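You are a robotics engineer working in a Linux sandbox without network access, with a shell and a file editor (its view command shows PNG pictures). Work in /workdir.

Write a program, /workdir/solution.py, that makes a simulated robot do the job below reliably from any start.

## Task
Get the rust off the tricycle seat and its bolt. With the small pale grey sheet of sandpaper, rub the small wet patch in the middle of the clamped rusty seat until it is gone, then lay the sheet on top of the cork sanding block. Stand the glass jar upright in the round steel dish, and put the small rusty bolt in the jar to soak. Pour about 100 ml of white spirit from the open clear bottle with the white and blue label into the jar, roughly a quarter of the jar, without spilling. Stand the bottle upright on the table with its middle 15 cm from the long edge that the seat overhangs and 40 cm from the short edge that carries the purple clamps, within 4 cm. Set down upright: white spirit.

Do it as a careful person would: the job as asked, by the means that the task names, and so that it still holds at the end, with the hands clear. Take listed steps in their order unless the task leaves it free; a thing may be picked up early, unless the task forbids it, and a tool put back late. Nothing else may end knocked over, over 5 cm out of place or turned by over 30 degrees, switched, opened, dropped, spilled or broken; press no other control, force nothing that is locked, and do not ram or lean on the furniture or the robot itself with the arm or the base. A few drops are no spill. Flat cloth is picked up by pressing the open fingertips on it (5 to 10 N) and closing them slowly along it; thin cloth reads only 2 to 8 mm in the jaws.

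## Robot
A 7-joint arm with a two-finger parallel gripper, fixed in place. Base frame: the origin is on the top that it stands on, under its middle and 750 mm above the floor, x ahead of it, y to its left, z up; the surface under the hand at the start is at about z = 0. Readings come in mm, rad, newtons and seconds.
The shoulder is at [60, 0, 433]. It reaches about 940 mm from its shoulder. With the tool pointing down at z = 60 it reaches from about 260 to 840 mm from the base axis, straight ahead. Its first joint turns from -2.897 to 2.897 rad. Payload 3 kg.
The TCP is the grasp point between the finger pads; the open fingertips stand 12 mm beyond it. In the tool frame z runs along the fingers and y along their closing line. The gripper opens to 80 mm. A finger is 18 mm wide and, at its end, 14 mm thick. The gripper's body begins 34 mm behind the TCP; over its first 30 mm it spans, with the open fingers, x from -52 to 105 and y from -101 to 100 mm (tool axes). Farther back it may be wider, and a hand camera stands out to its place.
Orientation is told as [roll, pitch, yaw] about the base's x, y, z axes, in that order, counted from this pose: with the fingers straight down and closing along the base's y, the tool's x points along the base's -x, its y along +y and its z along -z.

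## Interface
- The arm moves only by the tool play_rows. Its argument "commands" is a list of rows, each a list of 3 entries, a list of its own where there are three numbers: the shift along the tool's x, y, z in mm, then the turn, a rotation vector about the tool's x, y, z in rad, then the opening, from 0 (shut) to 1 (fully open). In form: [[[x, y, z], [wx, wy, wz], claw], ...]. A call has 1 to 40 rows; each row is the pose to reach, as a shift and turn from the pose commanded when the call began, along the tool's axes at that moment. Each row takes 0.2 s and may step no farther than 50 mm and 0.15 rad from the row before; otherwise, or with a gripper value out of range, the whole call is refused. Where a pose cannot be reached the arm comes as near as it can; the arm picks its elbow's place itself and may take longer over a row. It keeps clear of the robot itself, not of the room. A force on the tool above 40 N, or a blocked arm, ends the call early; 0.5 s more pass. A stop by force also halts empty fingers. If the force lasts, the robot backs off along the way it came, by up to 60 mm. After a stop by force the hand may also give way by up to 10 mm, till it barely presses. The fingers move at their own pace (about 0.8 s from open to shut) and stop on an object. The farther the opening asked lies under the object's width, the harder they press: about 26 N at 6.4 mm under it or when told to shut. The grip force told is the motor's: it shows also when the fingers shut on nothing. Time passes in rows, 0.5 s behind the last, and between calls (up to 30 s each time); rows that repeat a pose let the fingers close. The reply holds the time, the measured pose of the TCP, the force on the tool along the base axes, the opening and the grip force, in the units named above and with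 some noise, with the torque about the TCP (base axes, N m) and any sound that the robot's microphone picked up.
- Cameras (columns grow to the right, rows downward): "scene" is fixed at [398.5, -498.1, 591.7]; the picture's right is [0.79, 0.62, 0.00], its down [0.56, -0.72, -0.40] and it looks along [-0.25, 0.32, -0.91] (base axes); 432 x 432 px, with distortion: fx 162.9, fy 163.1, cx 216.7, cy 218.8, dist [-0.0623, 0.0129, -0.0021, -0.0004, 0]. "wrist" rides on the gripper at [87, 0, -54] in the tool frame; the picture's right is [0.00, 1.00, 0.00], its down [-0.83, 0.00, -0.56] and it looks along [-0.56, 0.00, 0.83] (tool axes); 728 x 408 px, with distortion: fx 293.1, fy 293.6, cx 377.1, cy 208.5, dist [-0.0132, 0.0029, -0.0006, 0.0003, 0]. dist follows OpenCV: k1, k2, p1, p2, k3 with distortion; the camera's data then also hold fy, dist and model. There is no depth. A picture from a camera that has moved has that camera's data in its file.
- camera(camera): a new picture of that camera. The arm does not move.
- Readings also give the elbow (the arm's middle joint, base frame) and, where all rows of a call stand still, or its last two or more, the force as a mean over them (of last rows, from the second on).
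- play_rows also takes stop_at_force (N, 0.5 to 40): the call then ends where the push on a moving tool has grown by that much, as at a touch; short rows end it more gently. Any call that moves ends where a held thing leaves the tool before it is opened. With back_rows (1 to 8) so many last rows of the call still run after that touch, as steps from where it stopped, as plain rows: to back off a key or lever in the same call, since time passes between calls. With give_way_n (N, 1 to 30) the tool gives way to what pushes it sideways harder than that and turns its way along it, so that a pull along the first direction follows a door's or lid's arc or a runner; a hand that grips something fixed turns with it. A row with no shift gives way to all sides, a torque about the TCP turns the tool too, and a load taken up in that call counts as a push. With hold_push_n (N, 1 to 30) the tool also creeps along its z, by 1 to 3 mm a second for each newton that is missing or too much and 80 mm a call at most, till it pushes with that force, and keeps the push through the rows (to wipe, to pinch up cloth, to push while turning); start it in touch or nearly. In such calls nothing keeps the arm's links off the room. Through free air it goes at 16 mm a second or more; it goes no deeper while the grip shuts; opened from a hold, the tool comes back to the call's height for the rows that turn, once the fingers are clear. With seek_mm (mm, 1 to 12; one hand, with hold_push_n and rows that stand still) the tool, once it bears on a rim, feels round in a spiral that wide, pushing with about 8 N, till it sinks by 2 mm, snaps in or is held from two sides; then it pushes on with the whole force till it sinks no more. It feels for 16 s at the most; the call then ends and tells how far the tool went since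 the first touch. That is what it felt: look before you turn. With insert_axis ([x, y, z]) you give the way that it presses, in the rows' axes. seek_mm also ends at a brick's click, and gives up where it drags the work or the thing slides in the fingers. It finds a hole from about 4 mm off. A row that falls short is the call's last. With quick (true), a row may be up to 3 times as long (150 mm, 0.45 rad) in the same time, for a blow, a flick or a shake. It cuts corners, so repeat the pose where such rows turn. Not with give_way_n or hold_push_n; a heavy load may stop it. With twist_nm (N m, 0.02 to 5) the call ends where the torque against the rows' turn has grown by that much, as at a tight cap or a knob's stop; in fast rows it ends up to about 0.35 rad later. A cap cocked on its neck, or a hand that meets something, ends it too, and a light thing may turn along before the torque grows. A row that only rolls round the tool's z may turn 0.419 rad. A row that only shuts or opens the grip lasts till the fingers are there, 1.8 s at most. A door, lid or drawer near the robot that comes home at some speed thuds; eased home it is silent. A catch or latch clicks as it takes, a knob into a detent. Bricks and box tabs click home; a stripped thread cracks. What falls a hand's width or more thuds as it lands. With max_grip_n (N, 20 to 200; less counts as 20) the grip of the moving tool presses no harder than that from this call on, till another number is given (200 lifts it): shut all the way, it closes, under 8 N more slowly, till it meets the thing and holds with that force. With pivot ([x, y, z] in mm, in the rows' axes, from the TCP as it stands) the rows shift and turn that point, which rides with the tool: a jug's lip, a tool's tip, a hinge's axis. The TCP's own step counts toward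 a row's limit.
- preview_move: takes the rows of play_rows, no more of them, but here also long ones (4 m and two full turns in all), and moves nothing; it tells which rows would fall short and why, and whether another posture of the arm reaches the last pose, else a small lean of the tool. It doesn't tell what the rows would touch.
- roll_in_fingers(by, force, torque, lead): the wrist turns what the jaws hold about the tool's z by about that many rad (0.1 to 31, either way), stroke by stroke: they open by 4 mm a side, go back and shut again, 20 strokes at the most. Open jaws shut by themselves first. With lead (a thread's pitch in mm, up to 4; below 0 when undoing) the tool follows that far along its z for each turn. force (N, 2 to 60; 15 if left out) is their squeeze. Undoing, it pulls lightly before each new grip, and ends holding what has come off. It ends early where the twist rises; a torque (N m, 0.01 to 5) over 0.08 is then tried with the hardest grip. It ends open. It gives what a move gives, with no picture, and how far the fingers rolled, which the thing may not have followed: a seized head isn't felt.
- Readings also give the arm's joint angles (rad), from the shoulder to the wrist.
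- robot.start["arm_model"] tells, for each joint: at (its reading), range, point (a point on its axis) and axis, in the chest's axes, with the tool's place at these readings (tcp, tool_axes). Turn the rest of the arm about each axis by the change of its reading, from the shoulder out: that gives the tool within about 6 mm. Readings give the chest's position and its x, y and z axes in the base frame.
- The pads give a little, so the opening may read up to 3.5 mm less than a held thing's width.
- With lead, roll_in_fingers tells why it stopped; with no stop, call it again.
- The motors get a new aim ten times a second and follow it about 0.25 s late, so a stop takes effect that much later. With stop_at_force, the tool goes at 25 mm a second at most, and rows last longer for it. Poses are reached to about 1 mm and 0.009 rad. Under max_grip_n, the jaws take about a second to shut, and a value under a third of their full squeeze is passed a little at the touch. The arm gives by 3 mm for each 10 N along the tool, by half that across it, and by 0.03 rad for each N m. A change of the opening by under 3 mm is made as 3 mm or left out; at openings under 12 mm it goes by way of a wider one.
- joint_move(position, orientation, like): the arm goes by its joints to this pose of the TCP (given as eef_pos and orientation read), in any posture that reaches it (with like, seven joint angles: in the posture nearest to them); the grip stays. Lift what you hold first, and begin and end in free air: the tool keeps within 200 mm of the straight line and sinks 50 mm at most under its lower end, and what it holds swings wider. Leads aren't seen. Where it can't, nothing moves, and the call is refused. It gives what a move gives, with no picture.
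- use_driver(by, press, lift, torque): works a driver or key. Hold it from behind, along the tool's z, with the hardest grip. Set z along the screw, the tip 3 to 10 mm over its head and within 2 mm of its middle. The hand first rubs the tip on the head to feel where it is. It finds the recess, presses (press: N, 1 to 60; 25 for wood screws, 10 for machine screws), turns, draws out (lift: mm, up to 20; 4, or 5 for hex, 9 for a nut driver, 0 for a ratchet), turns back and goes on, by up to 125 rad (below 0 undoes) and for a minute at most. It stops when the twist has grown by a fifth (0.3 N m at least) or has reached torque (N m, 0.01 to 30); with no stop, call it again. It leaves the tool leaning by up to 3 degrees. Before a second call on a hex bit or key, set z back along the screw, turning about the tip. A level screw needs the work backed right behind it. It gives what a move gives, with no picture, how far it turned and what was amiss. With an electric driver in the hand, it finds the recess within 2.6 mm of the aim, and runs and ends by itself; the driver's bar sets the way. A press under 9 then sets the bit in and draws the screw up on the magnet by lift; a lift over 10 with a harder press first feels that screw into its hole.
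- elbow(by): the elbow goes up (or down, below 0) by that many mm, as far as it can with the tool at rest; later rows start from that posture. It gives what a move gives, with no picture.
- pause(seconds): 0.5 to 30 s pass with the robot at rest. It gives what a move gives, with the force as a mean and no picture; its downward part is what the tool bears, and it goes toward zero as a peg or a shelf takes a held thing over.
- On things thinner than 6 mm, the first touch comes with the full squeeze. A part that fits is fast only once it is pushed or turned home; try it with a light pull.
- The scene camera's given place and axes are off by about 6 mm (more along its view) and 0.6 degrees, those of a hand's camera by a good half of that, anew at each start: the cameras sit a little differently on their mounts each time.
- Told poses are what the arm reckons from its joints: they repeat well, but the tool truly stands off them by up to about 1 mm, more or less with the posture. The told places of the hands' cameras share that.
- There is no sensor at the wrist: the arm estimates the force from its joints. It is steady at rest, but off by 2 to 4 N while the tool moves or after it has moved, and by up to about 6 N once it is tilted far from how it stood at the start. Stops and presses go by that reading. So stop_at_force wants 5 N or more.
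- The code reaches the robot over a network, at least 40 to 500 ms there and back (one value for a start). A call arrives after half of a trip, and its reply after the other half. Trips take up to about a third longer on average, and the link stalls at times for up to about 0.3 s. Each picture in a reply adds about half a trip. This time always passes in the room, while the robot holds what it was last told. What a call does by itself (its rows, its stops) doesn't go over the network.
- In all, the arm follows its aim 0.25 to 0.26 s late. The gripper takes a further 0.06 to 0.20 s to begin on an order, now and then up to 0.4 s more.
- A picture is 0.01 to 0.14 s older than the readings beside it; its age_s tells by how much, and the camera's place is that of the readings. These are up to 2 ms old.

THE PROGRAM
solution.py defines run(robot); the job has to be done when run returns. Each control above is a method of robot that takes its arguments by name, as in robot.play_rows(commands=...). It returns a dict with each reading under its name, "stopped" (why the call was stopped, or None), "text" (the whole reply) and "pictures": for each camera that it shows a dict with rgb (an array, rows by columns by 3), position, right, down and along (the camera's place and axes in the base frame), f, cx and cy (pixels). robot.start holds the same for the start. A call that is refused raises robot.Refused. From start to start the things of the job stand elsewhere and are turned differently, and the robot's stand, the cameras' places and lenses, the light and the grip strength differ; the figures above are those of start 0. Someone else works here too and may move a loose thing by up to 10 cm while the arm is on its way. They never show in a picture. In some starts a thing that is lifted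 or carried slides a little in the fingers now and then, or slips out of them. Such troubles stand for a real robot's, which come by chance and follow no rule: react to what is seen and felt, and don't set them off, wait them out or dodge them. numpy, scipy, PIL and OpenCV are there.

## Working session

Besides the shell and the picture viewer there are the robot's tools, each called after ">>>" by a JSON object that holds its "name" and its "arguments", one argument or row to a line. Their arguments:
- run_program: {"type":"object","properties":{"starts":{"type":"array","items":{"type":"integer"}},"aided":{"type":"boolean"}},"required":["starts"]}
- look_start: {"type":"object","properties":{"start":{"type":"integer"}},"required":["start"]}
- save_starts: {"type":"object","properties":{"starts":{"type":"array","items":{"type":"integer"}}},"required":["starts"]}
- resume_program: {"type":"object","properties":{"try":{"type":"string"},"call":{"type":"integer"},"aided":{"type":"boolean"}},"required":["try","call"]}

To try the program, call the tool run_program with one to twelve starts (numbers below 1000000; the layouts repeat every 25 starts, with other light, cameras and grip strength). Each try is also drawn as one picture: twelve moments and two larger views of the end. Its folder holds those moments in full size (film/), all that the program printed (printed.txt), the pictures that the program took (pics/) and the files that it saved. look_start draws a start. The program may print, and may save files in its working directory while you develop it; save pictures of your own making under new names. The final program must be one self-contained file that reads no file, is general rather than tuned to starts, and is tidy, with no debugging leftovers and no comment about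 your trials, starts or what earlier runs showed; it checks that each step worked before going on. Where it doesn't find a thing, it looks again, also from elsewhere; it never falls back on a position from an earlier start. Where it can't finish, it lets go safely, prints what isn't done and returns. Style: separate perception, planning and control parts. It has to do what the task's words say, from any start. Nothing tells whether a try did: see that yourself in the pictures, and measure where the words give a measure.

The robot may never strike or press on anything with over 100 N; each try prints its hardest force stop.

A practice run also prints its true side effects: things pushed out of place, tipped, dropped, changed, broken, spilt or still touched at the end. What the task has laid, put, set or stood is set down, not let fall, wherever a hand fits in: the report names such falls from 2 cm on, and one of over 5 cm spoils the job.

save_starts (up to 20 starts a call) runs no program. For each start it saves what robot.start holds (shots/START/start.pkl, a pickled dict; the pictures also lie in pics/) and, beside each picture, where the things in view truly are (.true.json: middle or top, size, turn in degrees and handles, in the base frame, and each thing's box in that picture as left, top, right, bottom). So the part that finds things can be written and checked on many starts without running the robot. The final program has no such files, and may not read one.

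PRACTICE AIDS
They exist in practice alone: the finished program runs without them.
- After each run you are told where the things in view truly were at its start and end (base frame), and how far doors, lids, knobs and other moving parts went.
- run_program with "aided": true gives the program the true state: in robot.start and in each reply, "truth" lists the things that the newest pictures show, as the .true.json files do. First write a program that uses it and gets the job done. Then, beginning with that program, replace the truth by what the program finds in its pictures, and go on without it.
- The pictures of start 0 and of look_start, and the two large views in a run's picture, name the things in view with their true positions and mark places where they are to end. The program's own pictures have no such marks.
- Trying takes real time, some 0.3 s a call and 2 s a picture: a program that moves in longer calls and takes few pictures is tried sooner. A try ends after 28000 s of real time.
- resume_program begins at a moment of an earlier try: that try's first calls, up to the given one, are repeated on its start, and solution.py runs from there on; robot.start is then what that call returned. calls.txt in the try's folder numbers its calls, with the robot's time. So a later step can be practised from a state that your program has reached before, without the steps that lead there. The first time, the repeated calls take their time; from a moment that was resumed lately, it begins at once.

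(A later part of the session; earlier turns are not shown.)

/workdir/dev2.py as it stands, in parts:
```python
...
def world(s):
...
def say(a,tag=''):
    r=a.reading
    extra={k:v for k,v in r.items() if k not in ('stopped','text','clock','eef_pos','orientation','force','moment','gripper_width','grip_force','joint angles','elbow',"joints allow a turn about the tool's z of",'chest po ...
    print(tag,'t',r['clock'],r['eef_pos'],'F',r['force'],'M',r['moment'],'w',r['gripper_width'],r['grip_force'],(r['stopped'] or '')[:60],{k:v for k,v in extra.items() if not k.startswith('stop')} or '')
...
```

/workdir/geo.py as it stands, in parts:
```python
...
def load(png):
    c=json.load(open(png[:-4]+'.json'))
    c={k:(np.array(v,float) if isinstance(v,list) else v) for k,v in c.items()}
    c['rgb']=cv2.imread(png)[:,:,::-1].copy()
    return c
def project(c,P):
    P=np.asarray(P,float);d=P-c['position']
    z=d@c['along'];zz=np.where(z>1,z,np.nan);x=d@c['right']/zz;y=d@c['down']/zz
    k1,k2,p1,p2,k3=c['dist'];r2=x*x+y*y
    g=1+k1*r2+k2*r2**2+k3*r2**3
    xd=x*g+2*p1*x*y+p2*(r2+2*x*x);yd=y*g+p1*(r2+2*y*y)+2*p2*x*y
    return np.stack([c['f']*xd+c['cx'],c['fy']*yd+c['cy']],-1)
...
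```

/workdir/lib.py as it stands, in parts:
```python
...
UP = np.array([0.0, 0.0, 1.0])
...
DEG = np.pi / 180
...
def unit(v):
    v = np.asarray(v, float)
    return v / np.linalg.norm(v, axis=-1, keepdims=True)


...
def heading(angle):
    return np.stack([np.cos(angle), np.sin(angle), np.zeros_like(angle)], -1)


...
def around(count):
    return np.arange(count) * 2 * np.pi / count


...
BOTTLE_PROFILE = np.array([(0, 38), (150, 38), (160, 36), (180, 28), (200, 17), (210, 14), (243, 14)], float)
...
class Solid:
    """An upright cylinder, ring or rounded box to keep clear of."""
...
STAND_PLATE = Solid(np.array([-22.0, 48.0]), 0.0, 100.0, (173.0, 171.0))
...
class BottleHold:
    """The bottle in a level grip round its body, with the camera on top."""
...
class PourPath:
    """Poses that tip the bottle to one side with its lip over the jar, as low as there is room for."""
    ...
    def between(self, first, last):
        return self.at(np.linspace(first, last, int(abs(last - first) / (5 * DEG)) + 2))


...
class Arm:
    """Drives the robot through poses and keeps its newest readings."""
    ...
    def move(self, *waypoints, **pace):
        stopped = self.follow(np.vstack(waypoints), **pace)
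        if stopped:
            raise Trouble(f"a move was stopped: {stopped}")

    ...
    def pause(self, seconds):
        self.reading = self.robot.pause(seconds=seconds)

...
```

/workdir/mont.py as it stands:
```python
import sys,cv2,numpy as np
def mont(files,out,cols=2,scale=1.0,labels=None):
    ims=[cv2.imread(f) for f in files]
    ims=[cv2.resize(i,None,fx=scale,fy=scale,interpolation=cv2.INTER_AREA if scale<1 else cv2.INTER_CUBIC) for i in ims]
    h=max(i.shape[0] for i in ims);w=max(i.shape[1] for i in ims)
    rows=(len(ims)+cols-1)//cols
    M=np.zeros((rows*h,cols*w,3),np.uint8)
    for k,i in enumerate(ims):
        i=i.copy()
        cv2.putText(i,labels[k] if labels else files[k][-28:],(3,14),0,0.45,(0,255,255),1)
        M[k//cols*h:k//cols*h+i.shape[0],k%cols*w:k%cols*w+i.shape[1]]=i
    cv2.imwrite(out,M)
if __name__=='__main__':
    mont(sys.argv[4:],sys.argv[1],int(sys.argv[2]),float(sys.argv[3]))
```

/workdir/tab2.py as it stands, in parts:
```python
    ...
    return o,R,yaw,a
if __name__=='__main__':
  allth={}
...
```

```bash
cd /workdir && cat dev2.py t1.py solution.py geo.py; cat runs/027_start18/printed.txt; python mont.py v/a.png 3 0.75 runs/027_start18/pics/*_wrist.png
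```

```text
import sys,os;sys.path.insert(0,'/workdir')
from lib import *
np.set_printoptions(precision=2,suppress=True,linewidth=200)
import pickle
def world(s):
    cwd=os.getcwd();os.chdir('/workdir')
    import tab2;th=tab2.truth(s%25);o,R,yaw,a=tab2.frame(th);os.chdir(cwd)
    yaw*=DEG;B=Rotation.from_rotvec(UP*yaw).as_matrix();o=at_height(o,0)
    W=lambda *p:o+B@np.array(p,float)
    g=lambda n:at_height(th[n]['centre'],0)
    things=dict(jar=Solid(g('glass jar'),43,100),dish=Solid(g('steel parts dish'),75,42,wall=5),bottle=Solid(g('white spirit bottle'),38,243),
      block=Solid(g('sanding block'),0,30,(55,31),th['sanding block']['yaw']*DEG))
    if 'rusty bolt' in th: things['bolt']=Solid(g('rusty bolt'),6,29)
    fixed=[Solid(W(-617,265,0),90,16),Solid(W(-720,90,0),0,58,(40,15),yaw),Solid(W(-720,250,0),0,58,(40,15),yaw),Solid(W(-25,-50,0),0,240,(100,45),yaw),Solid(W(-40,135,0),0,265,(100,45),yaw),Solid(W(100,100,0),0,250,(100,200),yaw)]
    return W,yaw,things,fixed
def say(a,tag=''):
    r=a.reading
    extra={k:v for k,v in r.items() if k not in ('stopped','text','clock','eef_pos','orientation','force','moment','gripper_width','grip_force','joint angles','elbow',"joints allow a turn about the tool's z of",'chest position','chest axes','truth','pictures','arm_model')}
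    print(tag,'t',r['clock'],r['eef_pos'],'F',r['force'],'M',r['moment'],'w',r['gripper_width'],r['grip_force'],(r['stopped'] or '')[:60],{k:v for k,v in extra.items() if not k.startswith('stop')} or '')
def kin_of(s): return Kinematics(pickle.load(open(f'/workdir/shots/{s}/start.pkl','rb')))

def jar_spot(dish):
    spots=[dish+heading(a)*r for r in (0,6,12,17) for a in around(12)]
    return max(spots,key=lambda p:min(STAND_PLATE.distance(p),JAR_RADIUS+20)+0.3*min(apart(p,ARM_TRUNK.place),260)-0.2*apart(p,dish))+UP*14
def sheet_of(W,yaw): return Solid(W(-440,0,1),0,1,(42,19),yaw+13*DEG)
from dev2 import *
import time
for s in map(int,sys.argv[1:]):
    W,yaw,things,fixed=world(s)
    st=pickle.load(open(f'shots/{s}/start.pkl','rb'));kin=Kinematics(st);P=Planner(kin)
    others=lambda *n:[v for k,v in things.items() if k not in n]+fixed
    here=pose(st['eef_pos'],st['orientation'][2]);q=np.array(st['joint angles']);out=[];t=time.time()
    def do(tag,ways):
        global here,q
        try:
            w,p=P.choose(here,q,ways)
        except Trouble: out.append(tag+' FAIL');return None
        here,q=p.route[-1],p.posture;out.append(f"{tag}{w}{'j' if p.entry is not None else ''}:{p.mark:.1f}");return w,p
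    holds=[SheetHold(l*DEG,k*DEG) for l in (0,20,-20,40,-40) for k in (0,-25,25,-45,45)]
    sheet=sheet_of(W,yaw);patch=W(-617,236,16)
    ways=[[h.pinch(sheet,others('bolt')),h.wipe(patch,others()),h.lay(things['block'],others())] for h in holds]
    r=do('pinch',ways)
    if r:
        out.append(f"({holds[r[0]].lean/DEG:.0f},{holds[r[0]].skew/DEG:.0f})");do('wipe',[ways[r[0]][1:]]);do('lay',[ways[r[0]][2:]])
    spot=jar_spot(things['dish'].place)
    holds=[JarHold(sd,l*DEG) for l in (0,-25,25,-40) for sd in (1,-1)]
    ways=[[h.take(things['jar'].place,others('jar')),h.stand(spot,others('jar'))] for h in holds]
    r=do('jar',ways)
    if r: do('st',[ways[r[0]][1:]]);here=raised(here,40)
    things['jar']=Solid(spot,43,114)
    if 'bolt' in things:
        holds=[BoltHold(l*DEG) for l in (0,-15,15,-28,28)];b=things.pop('bolt').place
        ways=[[h.take(b,others()),h.drop(spot,others('jar'))] for h in holds]
        r=do('bolt',ways)
        if r: do('dr',[ways[r[0]][1:]])
    h=BottleHold();pour,paths=h.pour(spot,others('bottle'));goal=W(-320,120,0)
    w=[h.take(things['bottle'].place,others('bottle')),pour,h.stand(goal,others('bottle'))]
    if do('bot',[w]):
        r=do('pour',[w[1:]])
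        if r: out.append(f"lip{paths[r[1].index].heights[15]:.0f}");do('stand',[w[2:]])
    print(s,f"{time.time()-t:.0f}s",*out,flush=True)
import sys;sys.path.insert(0,'/workdir')
from dev2 import *
def run(robot):
    S=18
    a=Arm(robot);W,yaw,things,fixed=world(S);a.angles=np.array([3.4907,np.pi/2,np.pi]);a.opening=0
    spot=np.array([206,175,14.]);things['jar']=Solid(spot,43,114);things.pop('bolt')
    low=[v for k,v in things.items() if k!='bottle']+[STAND_PLATE]
    path=PourPath(BottleHold(),spot,3.4907,-1,low);print(path.heights)
    last=0
    for t in (0,30,50,60,66,70,73,76,78,80,82,84):
        a.move(path.between(last*DEG,t*DEG),step=15,turn=0.06);last=t
        s=[k for k in a.reading if 'sound' in k or 'hear' in k]
        if s: print(s,a.reading[s[0]])
        a.pause(2);say(a,t)
        if t>=50:
            r=robot.camera(camera='wrist')
            if t in(50,84): print([x for x in r['truth'] if 'bottle' in x['name'] or 'jar' in x['name']])
    robot.camera(camera='scene');print(a.reading['text'])
    a.move(path.between(last*DEG,0),step=20,turn=0.08);say(a,'back')
import numpy as np,cv2,json,pickle
def load(png):
    c=json.load(open(png[:-4]+'.json'))
    c={k:(np.array(v,float) if isinstance(v,list) else v) for k,v in c.items()}
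    c['rgb']=cv2.imread(png)[:,:,::-1].copy()
    return c
def project(c,P):
    P=np.asarray(P,float);d=P-c['position']
    z=d@c['along'];zz=np.where(z>1,z,np.nan);x=d@c['right']/zz;y=d@c['down']/zz
    k1,k2,p1,p2,k3=c['dist'];r2=x*x+y*y
    g=1+k1*r2+k2*r2**2+k3*r2**3
    xd=x*g+2*p1*x*y+p2*(r2+2*x*x);yd=y*g+p1*(r2+2*y*y)+2*p2*x*y
    return np.stack([c['f']*xd+c['cx'],c['fy']*yd+c['cy']],-1)
def ortho(c,o,R,xr,yr,z=0,res=1.0):
    X,Y=np.meshgrid(np.arange(xr[0],xr[1],res),np.arange(yr[1],yr[0],-res))
    P=np.stack([X,Y],-1)@R.T+o
    P=np.concatenate([P,np.full(X.shape+(1,),z)],-1)
    uv=np.nan_to_num(project(c,P),nan=-10).astype(np.float32)
    return cv2.remap(c['rgb'],uv[...,0],uv[...,1],cv2.INTER_CUBIC)
def side(c,centre,w,z0,z1,res,grid=10):
    """rectify on the vertical plane through centre that faces the camera"""
    centre=np.array([centre[0],centre[1],0.]);v=centre-c['position'];v[2]=0;v/=np.linalg.norm(v);r=np.array([v[1],-v[0],0])
    A,Z=np.meshgrid(np.arange(-w,w,res),np.arange(z1,z0,-res))
    Q=centre+A[...,None]*r+Z[...,None]*np.array([0,0,1.])
    uv=np.nan_to_num(project(c,Q),nan=-10).astype(np.float32)
    im=cv2.remap(c['rgb'],uv[...,0],uv[...,1],cv2.INTER_CUBIC)
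    if grid:
        for a in range(-int(w//grid)*grid,int(w),grid):
            for z in range(int(z0//grid)*grid,int(z1),grid):
                cv2.circle(im,(int((a+w)/res),int((z1-z)/res)),1,(0,255,255) if a else (255,0,0),-1)
        for z in range(int(z0//20)*20,int(z1),20): cv2.putText(im,str(z),(0,int((z1-z)/res)+4),0,0.4,(255,255,0),1)
    return im
[379.   379.   379.   368.93 321.21 316.13 316.13 314.7  275.08 273.66 199.14 195.52 175.84 165.96 154.92 148.44 143.75 139.29 135.03 130.95 127.  ]
0 t 103.2 [202.3, 201.9, 236.0] F [-1.1, -0.3, -0.5] M [-0.01, 0.21, 0.12] w 70.3 25.0  {'mean force': [-1.09, -0.34, -0.46]}
30 t 108.6 [179.0, 266.8, 199.5] F [-1.5, -1.2, -0.4] M [-0.08, 0.1, -0.05] w 70.3 25.1  {'mean force': [-1.52, -1.15, -0.43]}
50 t 113.9 [167.4, 299.4, 117.7] F [-2.1, 0.0, 0.3] M [0.02, 0.05, 0.17] w 70.3 25.3  {'mean force': [-2.12, 0.0, 0.29]}
[{'name': 'glass jar', 'centre': [206.0, 175.0, 64.0], 'size': [86.0, 86.0, 100.0], 'yaw': 22.0, 'tilt': 0, 'foot_top_z': [14.0, 114.0]}, {'name': 'white spirit bottle', 'centre': [167.0, 282.0, 132.0], 'size': [76.0, 76.0, 243.0], 'yaw': -174.0, 'tilt': 50, 'foot_top_z': [16.0, 248.0]}]
60 t 118.1 [162.5, 311.3, 117.0] F [-2.4, -1.0, 1.2] M [0.01, -0.12, 0.06] w 70.3 24.9  {'mean force': [-2.31, -1.01, 1.18]}
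66 t 122.1 [161.3, 316.2, 117.6] F [-2.5, -1.4, 1.5] M [-0.03, -0.21, -0.01] w 70.3 25.1  {'mean force': [-2.47, -1.41, 1.52]}
70 t 126.2 [159.2, 319.7, 119.8] F [-1.4, -0.2, 0.1] M [-0.12, -0.03, 0.24] w 70.3 24.9  {'mean force': [-1.45, -0.26, 0.01]}
73 t 130.0 [159.7, 320.8, 122.6] F [-1.4, -0.8, 0.4] M [-0.03, -0.01, 0.02] w 70.3 25.1  {'mean force': [-1.32, -0.77, 0.45]}
76 t 133.8 [158.6, 321.3, 126.0] F [-1.2, -0.9, -0.5] M [-0.18, 0.08, 0.02] w 70.3 25.0  {'mean force': [-1.25, -0.85, -0.49]}
78 t 137.7 [158.5, 322.6, 129.8] F [-2.3, 0.2, -0.4] M [-0.18, 0.15, 0.08] w 70.3 25.0  {'mean force': [-2.26, 0.21, -0.34]}
80 t 141.5 [159.0, 322.8, 133.1] F [-0.9, 0.0, 0.3] M [-0.18, 0.1, -0.01] w 70.3 25.3  {'mean force': [-0.91, 0.02, 0.2]}
82 t 145.4 [158.8, 323.6, 135.7] F [-1.4, 0.7, 0.1] M [-0.13, -0.01, 0.2] w 70.3 24.5  {'mean force': [-1.4, 0.73, 0.18]}
84 t 149.2 [157.6, 323.7, 138.8] F [-2.3, 1.5, -0.2] M [-0.14, -0.03, 0.29] w 70.3 25.0  {'mean force': [-2.33, 1.59, -0.24]}
[{'name': 'glass jar', 'centre': [206.0, 175.0, 64.0], 'size': [86.0, 86.0, 100.0], 'yaw': 22.0, 'tilt': 0, 'foot_top_z': [14.0, 114.0]}, {'name': 'white spirit bottle', 'centre': [159.0, 301.0, 141.0], 'size': [76.0, 76.0, 243.0], 'yaw': -162.0, 'tilt': 84, 'foot_top_z': [80.0, 202.0]}]
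clock: 149.2
eef_pos: [157.6, 323.7, 138.8]
orientation: [1.569, 0.103, 1.92]
force: [-2.3, 1.5, -0.2]
mean force: [-2.33, 1.59, -0.24]
moment: [-0.14, -0.03, 0.29]
gripper_width: 70.3
grip_force: 25.0
joint angles: [0.876, 0.878, 0.031, 1.979, 0.564, 1.798, -1.297]
elbow: [246.9, 228.9, 571.0]
chest position: [0.2, 0.1, 433.0]
chest axes: [[1.0, 0.0, 0.0], [0.0, 1.0, 0.0], [0.0, 0.0, 1.0]]
back t 154.8 [204.0, 200.7, 235.9] F [-1.3, 0.1, -0.4] M [-0.07, 0.1, 0.06] w 69.5 23.6  
```

View /workdir/v/a.png

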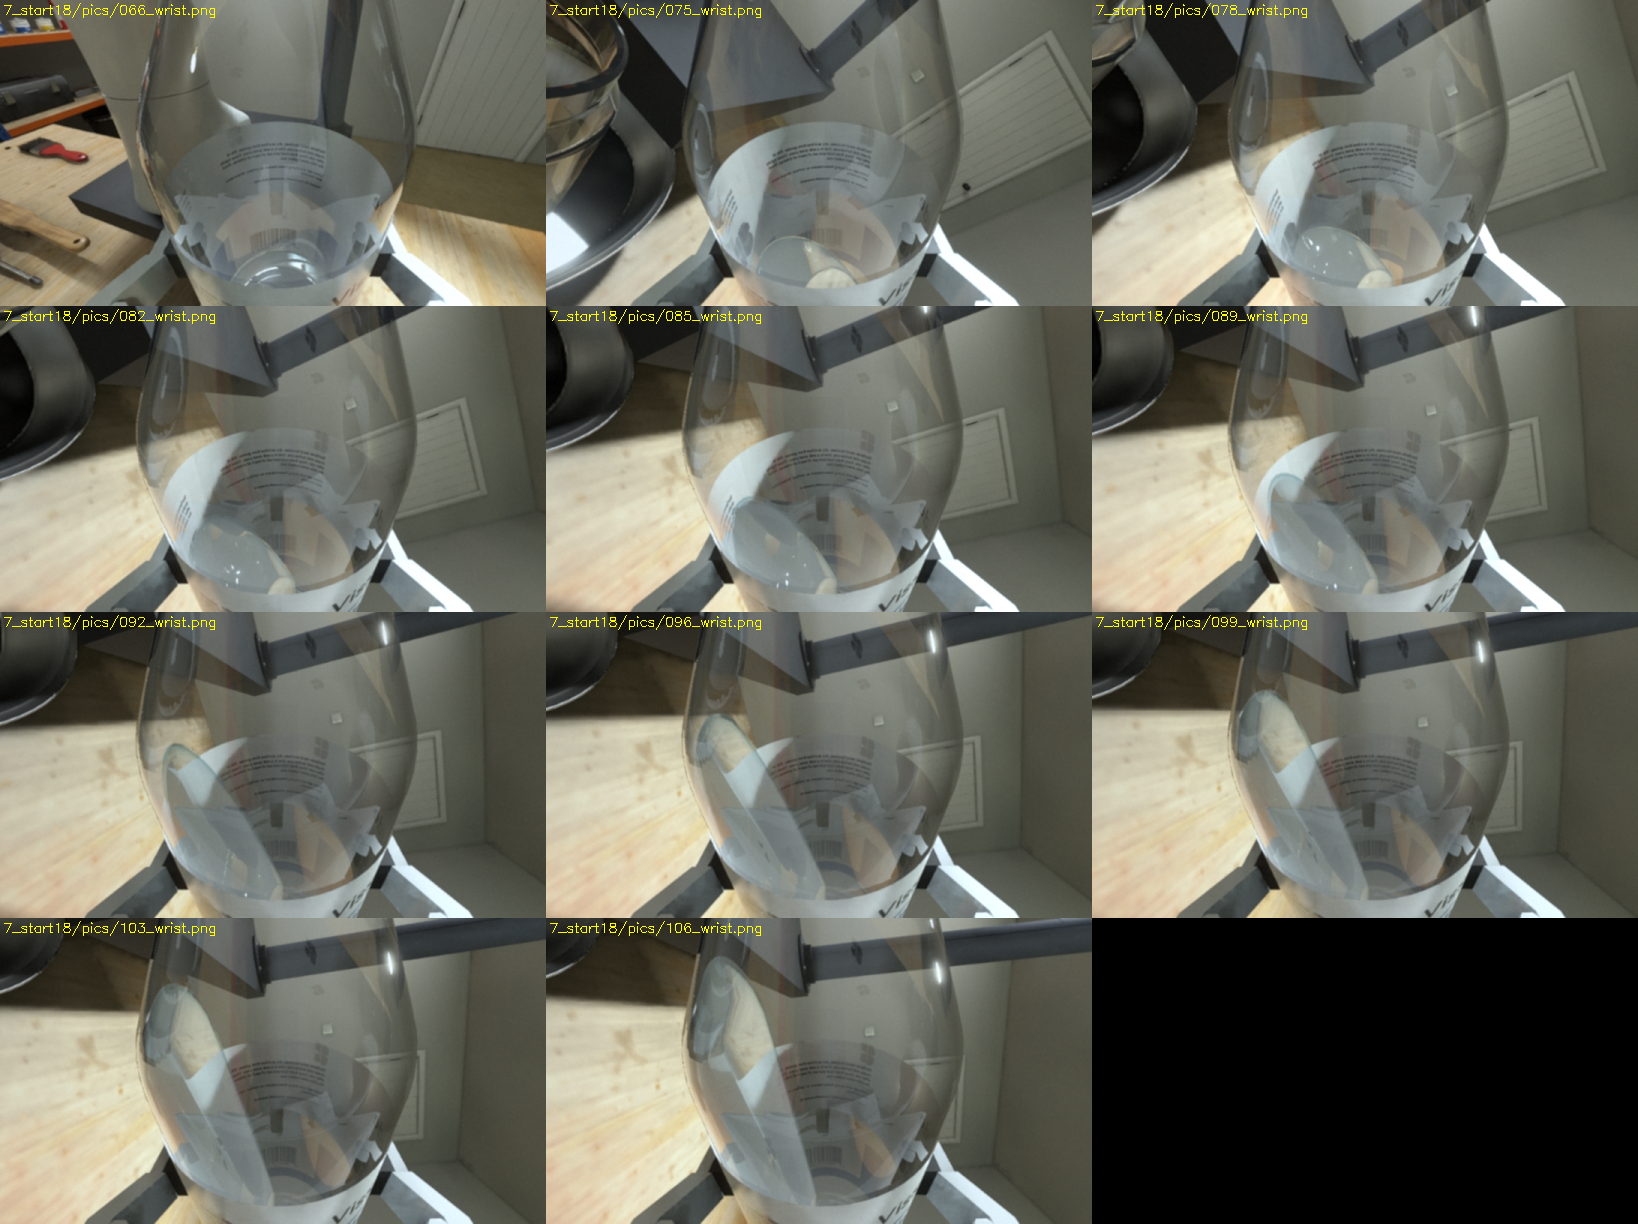

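```bash
cd /workdir && python mont.py v/a.png 2 1.2 runs/027_start18/pics/{066,075,092,106}_wrist.png
```

```text
(no output)
```

View /workdir/v/a.png

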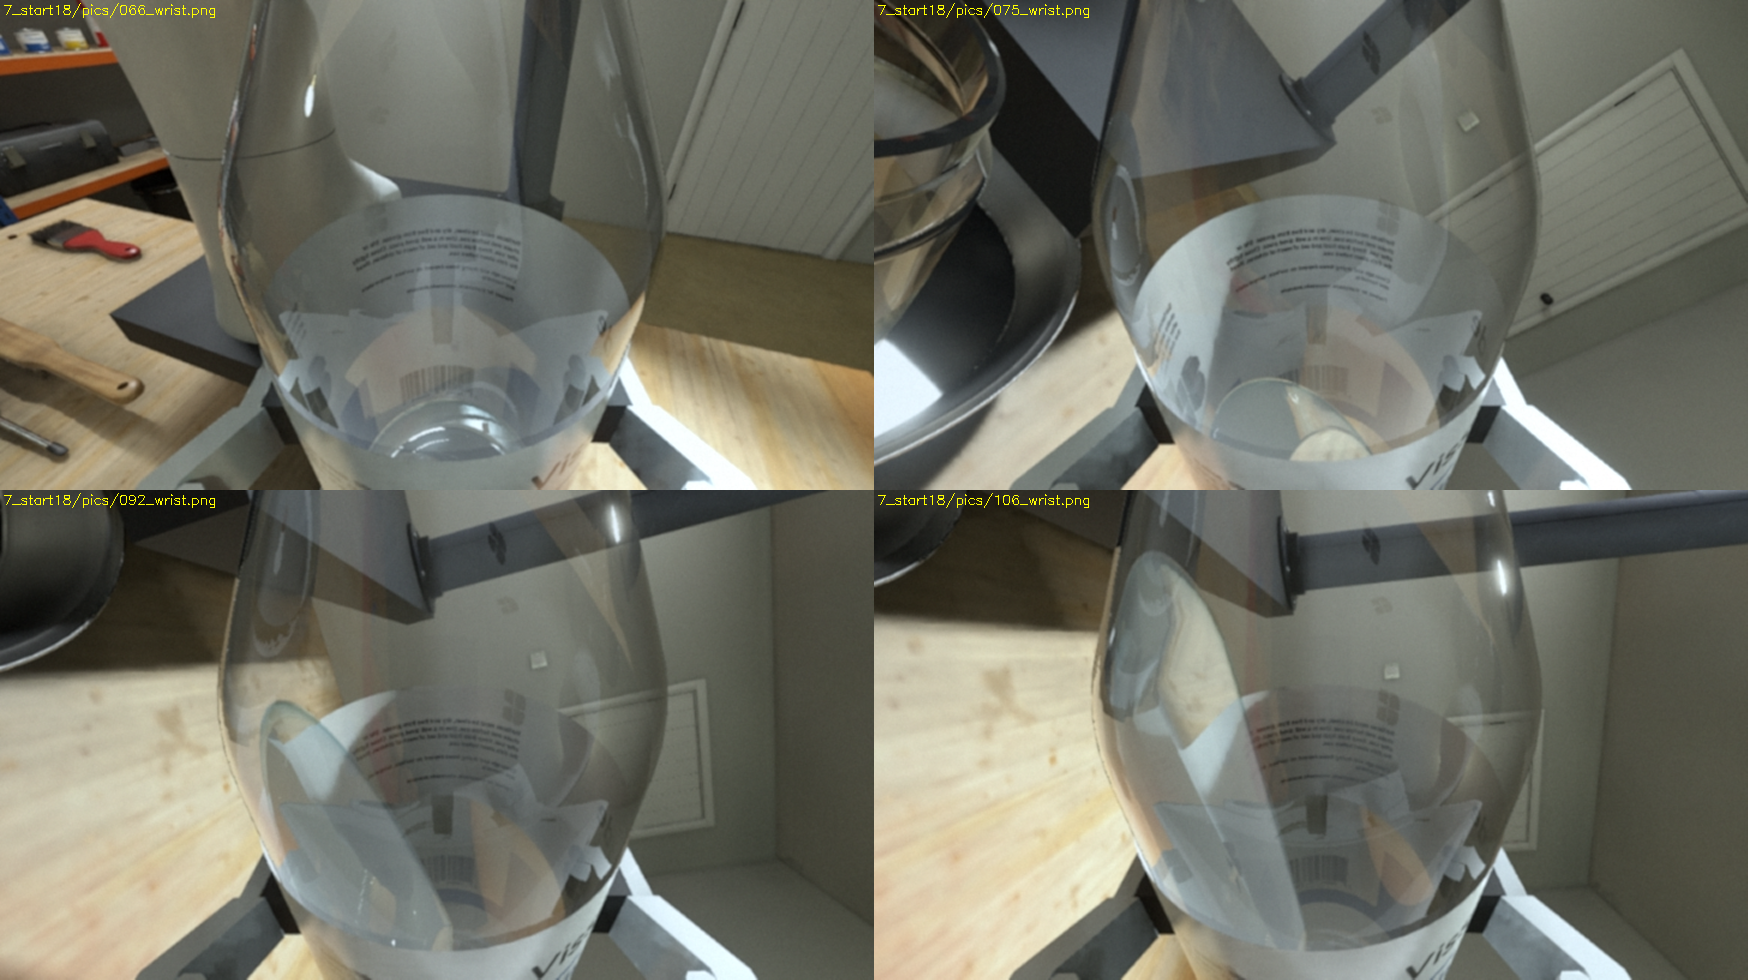

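```bash
cd /workdir
cat runs/027_start18/pics/092_wrist.json; cat runs/027_start18/calls.txt | tail -42
cat > liq.py <<'E'
from dev2 import *
import geo
CAM_P=np.array([87,0,-54.]);CAM_R=np.array([[0,1,0],[-0.83,0,-0.56],[-0.56,0,0.83]]).T
CAM_R=Rotation.from_matrix(CAM_R).as_matrix()
def tool_of(c):
    Rc=np.array([c['right'],c['down'],c['along']]).T
    R=Rc@CAM_R.T
    return c['position']-R@CAM_P,R
ZS=np.arange(3.5,243,1.0)
def rin(z,wall=1.5): return np.interp(z,*BOTTLE_PROFILE.T)-wall
def volume(tilt,h,wall=1.5):
    """h: plane height: points with z*cos(tilt)-s*sin(tilt)<h, s toward low side"""
    r=rin(ZS,wall);s=np.clip((ZS*np.cos(tilt)-h)/max(np.sin(tilt),1e-6)/r,-1,1)
    return (r*r*(np.arccos(s)-s*np.sqrt(1-s*s))).sum()/1000
def level(tilt,V,wall=1.5): return brentq(lambda h:volume(tilt,h,wall)-V,-100,260)
def shore(tilt,h,wall=1.5):
    z=np.arange(3,243,0.5);r=rin(z,wall);s=(z*np.cos(tilt)-h)/np.sin(tilt);ok=np.abs(s)<r
    w=np.sqrt(r[ok]**2-s[ok]**2)
    return np.r_[np.c_[s[ok],w,z[ok]],np.c_[s[ok],-w,z[ok]][::-1]]
if __name__=='__main__':
    for t in range(60,106,2):
        t*=DEG;print(round(t/DEG),round(volume(t,243*np.cos(t)-12.5*np.sin(t))),end=' | ')
    import glob
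    ims=[]
    for f in sorted(glob.glob('runs/027_start18/pics/*wrist.png'))[1:]:
        c=geo.load(f);p,R=tool_of(c);ax=R[:,0];foot=p+R@[-100,0,6];tilt=np.arccos(ax[2])
        low=unit(-UP+ax*ax[2]);oth=np.cross(ax,low);B=np.array([low,oth,ax])
        im=cv2.resize(c['rgb'][:,:,::-1],None,fx=2,fy=2,interpolation=cv2.INTER_CUBIC)
        def draw(P,col):
            for u,v in geo.project(c,foot+P@B):
                if np.isfinite(u): cv2.circle(im,(int(u*2+.5),int(v*2+.5)),1,col,-1)
        draw(heading(around(60))*38+UP*138,(0,255,255))
        for V,col in((100,(0,0,255)),(150,(255,0,0))): draw(shore(tilt,level(tilt,V))[::8],col)
        cv2.putText(im,f"{tilt/DEG:.1f}",(370,30),0,1,(0,255,255),2)
        ims.append(im[:,340:940])
    cv2.imwrite('v/a.png',np.vstack([np.hstack([ims[0],ims[2],ims[4]]),np.hstack([ims[5],ims[7],ims[9]])]))
E
python liq.py
```

```text
{"position": [238.8, 260.5, 147.3], "right": [-0.0833, 0.2275, 0.9702], "down": [0.2572, 0.9455, -0.1996], "along": [-0.9628, 0.2329, -0.1372], "f": 293.1, "cx": 377.1, "cy": 208.5, "fy": 293.6, "dist": [-0.0132, 0.0029, -0.0006, 0.0003, 0], "model": "radial", "age_s": 0.084}46 86.9 s camera
47 88.4 s play_rows
48 90.0 s pause
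49 90.1 s camera
50 99.3 s play_rows
51 99.4 s camera
52 100.5 s play_rows
53 103.2 s pause
54 106.0 s play_rows
55 108.6 s pause
56 111.3 s play_rows
57 113.9 s pause
58 114.0 s camera
59 115.5 s play_rows
60 118.1 s pause
61 118.2 s camera
62 119.5 s play_rows
63 122.1 s pause
64 122.2 s camera
65 123.5 s play_rows
66 126.2 s pause
67 126.3 s camera
68 127.4 s play_rows
69 130.0 s pause
70 130.1 s camera
71 131.2 s play_rows
72 133.8 s pause
73 133.9 s camera
74 135.0 s play_rows
75 137.7 s pause
76 137.8 s camera
77 138.9 s play_rows
78 141.5 s pause
79 141.6 s camera
80 142.7 s play_rows
81 145.4 s pause
82 145.5 s camera
83 146.6 s play_rows
84 149.2 s pause
85 149.4 s camera
86 149.6 s camera
87 154.8 s play_rows
60 752 | 62 749 | 64 743 | 66 734 | 68 724 | 70 710 | 72 693 | 74 670 | 76 640 | 78 599 | 80 544 | 82 480 | 84 412 | 86 342 | 88 273 | 90 206 | 92 144 | 94 88 | 96 45 | 98 21 | 100 9 | 102 3 | 104 0 | 
```

View /workdir/v/a.png

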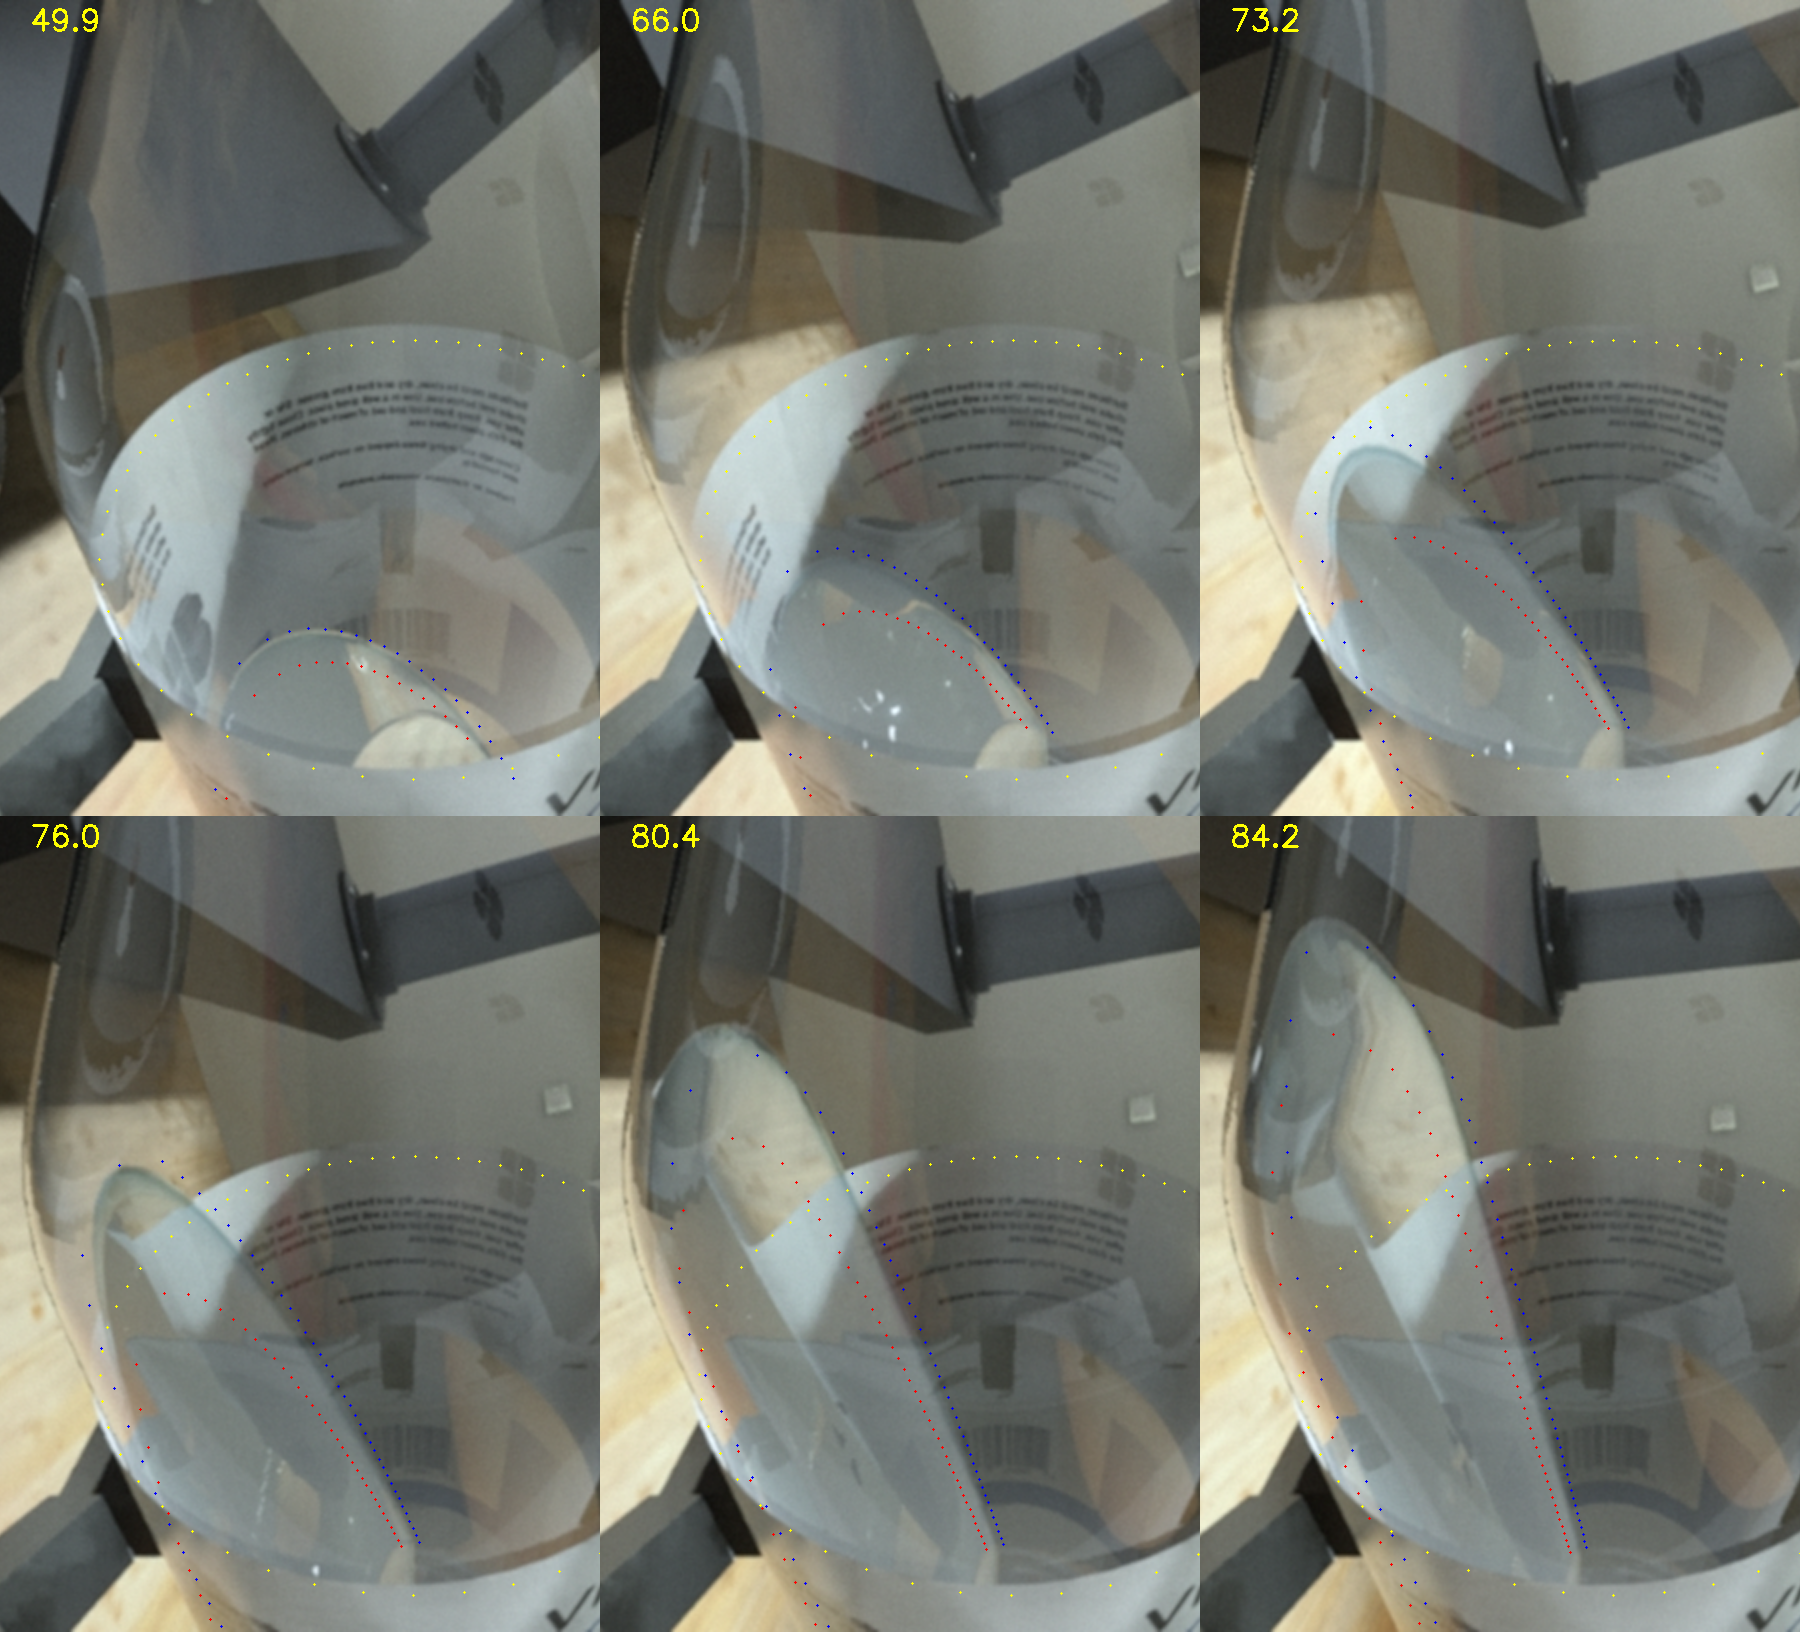

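```bash
cd /workdir && cat > solution.py <<'E'
import sys;sys.path.insert(0,'/workdir')
from dev2 import *
def run(robot):
    S=18
    a=Arm(robot);W,yaw,things,fixed=world(S);a.angles=np.array([3.4907,np.pi/2,np.pi-84*DEG]);a.opening=0
    spot=np.array([206,175,14.]);things['jar']=Solid(spot,43,114);things.pop('bolt')
    low=[v for k,v in things.items() if k!='bottle']+[STAND_PLATE]
    PourPath.LIP_SHORT_OF_MIDDLE=4
    path=PourPath(BottleHold(),spot,3.4907,-1,low)
    last=84
    def go(t,wait=2,pic=1):
        nonlocal last
        a.move(path.between(last*DEG,t*DEG),step=8,turn=0.03);last=t
        a.pause(wait);say(a,t)
        if pic: robot.camera(camera='wrist')
    go(88);go(90);go(92,4);robot.camera(camera='scene');go(80)
    go(94,1);robot.camera(camera='scene');go(94,4);go(80)
    go(96,5);go(80);go(84)
    a.move(path.between(last*DEG,0),step=20,turn=0.08);say(a,'back');robot.camera(camera='wrist')
E
time true
```

```text
real	0m0.000s
user	0m0.000s
sys	0m0.000s
```

>>> {"name": "resume_program", "arguments": {
  "try": "027_start18",
  "call": 84
}}

```text
start 18: the program ran to its end; ended at 209 s after 34 calls; force stops 0; side effects: white spirit is still touched; picture: runs/028_start18/film.png
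truly, at the start (base frame, mm): sandpaper middle [380.0, 270.0, 1.0], its own corners [[352.0, 307.0, 0.0], [371.0, 225.0, 0.0], [408.0, 233.0, 0.0], [389.0, 315.0, 0.0]], 100% lying open; sanding block middle [608.0, 259.0, 15.0], turned -113.0 degrees; glass jar middle [267.0, 430.0, 50.0], turned 8.0 degrees; steel parts dish middle [187.0, 169.0, 21.0], turned 94.0 degrees; rusty bolt middle [323.0, 208.0, 15.0], turned 168.0 degrees; white spirit bottle middle [533.0, 110.0, 122.0], turned -97.0 degrees
truly, at the end (base frame, mm): sandpaper middle [380.0, 270.0, 1.0], its own corners [[352.0, 307.0, 0.0], [371.0, 225.0, 0.0], [408.0, 233.0, 0.0], [389.0, 315.0, 0.0]], 100% lying open; sanding block middle [608.0, 259.0, 15.0], turned -113.0 degrees; glass jar middle [206.0, 175.0, 64.0], turned 22.0 degrees; steel parts dish middle [187.0, 169.0, 21.0], turned 94.0 degrees; white spirit bottle middle [197.0, 191.0, 257.0], turned -178.0 degrees; cordless drill middle [330.0, -118.0, 146.0], turned -90.0 degrees
truly, parts that move: side clamp release lever turns from 0 (shut) to 12 (open) degrees: -0 at the start, -0 to -0 on the way, -0 at the end; side clamp jaw slides from 0 (shut) to 195 (open) mm: 45.6 at the start, 45.6 to 45.6 on the way, 45.6 at the end
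88 t 153.5 [161.3, 315.1, 150.5] F [-0.9, 0.4, -0.8] M [-0.11, 0.23, 0.08] w 69.5 22.6  {'mean force': [-0.94, 0.31, -0.75]}
90 t 157.6 [161.3, 315.1, 153.0] F [-0.4, 0.0, -0.7] M [-0.08, 0.06, -0.03] w 69.5 22.8  {'mean force': [-0.38, 0.02, -0.7]}
92 t 163.6 [161.2, 314.6, 155.4] F [-1.2, -0.7, -0.2] M [-0.04, 0.18, -0.02] w 69.5 22.4  {'mean force': [-1.23, -0.63, -0.16]}
80 t 169.1 [161.9, 315.4, 140.0] F [-1.8, -1.3, -1.0] M [-0.17, 0.26, 0.03] w 69.5 22.4  {'mean force': [-1.75, -1.3, -1.03]}
94 t 173.5 [161.2, 314.5, 158.7] F [-1.6, -0.1, -2.1] M [-0.13, 0.21, 0.09] w 69.5 23.6  {'mean force': [-1.57, -0.02, -2.11]}
94 t 179.5 [162.2, 313.6, 158.6] F [-1.8, 0.3, -1.9] M [-0.15, 0.22, 0.2] w 69.5 23.0  {'mean force': [-1.75, 0.2, -1.93]}
80 t 185.0 [161.4, 316.0, 140.0] F [-1.5, -0.6, 0.7] M [0.01, 0.02, 0.13] w 69.5 23.2  {'mean force': [-1.58, -0.53, 0.66]}
96 t 193.6 [162.5, 313.1, 161.5] F [-1.5, -0.6, -1.4] M [-0.26, 0.26, 0.04] w 69.5 22.2  {'mean force': [-1.53, -0.6, -1.51]}
80 t 199.2 [160.8, 314.6, 140.2] F [-1.9, 0.8, 0.4] M [0.0, 0.11, 0.21] w 69.5 22.9  {'mean force': [-1.88, 0.74, 0.4]}
84 t 203.5 [161.4, 316.5, 145.0] F [-0.7, -0.1, -0.5] M [-0.12, 0.08, -0.04] w 69.5 22.7  {'mean force': [-0.66, -0.11, -0.48]}
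back t 208.7 [205.2, 193.4, 235.5] F [-2.4, -0.1, -0.4] M [-0.17, 0.26, 0.17] w 69.5 22.9
```

```bash
cd /workdir && cat > liqv.py <<'E'
from liq import *
import glob
ims=[]
for f in sys.argv[2:]:
    c=geo.load(f);p,R=tool_of(c);ax=R[:,0];foot=p+R@[-100,0,6];tilt=np.arccos(ax[2])
    low=unit(-UP+ax*ax[2]);oth=np.cross(ax,low);B=np.array([low,oth,ax])
    S=1.5
    im=cv2.resize(c['rgb'][:,:,::-1],None,fx=S,fy=S,interpolation=cv2.INTER_CUBIC)
    def draw(P,col):
        for u,v in geo.project(c,foot+P@B):
            if np.isfinite(u): cv2.circle(im,(int(u*S+.5),int(v*S+.5)),1,col,-1)
    draw(heading(around(60))*38+UP*138,(0,255,255))
    if tilt>0.3:
      for V,col in((50,(0,255,0)),(100,(0,0,255)),(150,(255,0,0))): draw(shore(tilt,level(tilt,V))[::8],col)
    x0=170 if low@c['right']<0 else 330
    im=im[:,int(x0*S):int((x0+260)*S)].copy()
    cv2.putText(im,f"{tilt/DEG:.1f} {f[-13:-10]}",(10,20),0,0.6,(0,255,255),2)
    ims.append(im)
n=int(sys.argv[1])
while len(ims)%n: ims.append(ims[0]*0)
cv2.imwrite('v/a.png',np.vstack([np.hstack(ims[i:i+n]) for i in range(0,len(ims),n)]))
E
ls runs/028_start18/pics/*png; python liqv.py 5 $(ls runs/028_start18/pics/*wrist.png | head -10)
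```

```text
runs/028_start18/pics/111_wrist.png
runs/028_start18/pics/114_wrist.png
runs/028_start18/pics/118_wrist.png
runs/028_start18/pics/119_scene.png
runs/028_start18/pics/122_wrist.png
runs/028_start18/pics/126_wrist.png
runs/028_start18/pics/127_scene.png
runs/028_start18/pics/130_wrist.png
runs/028_start18/pics/134_wrist.png
runs/028_start18/pics/137_wrist.png
runs/028_start18/pics/141_wrist.png
runs/028_start18/pics/144_wrist.png
runs/028_start18/pics/147_wrist.png
```

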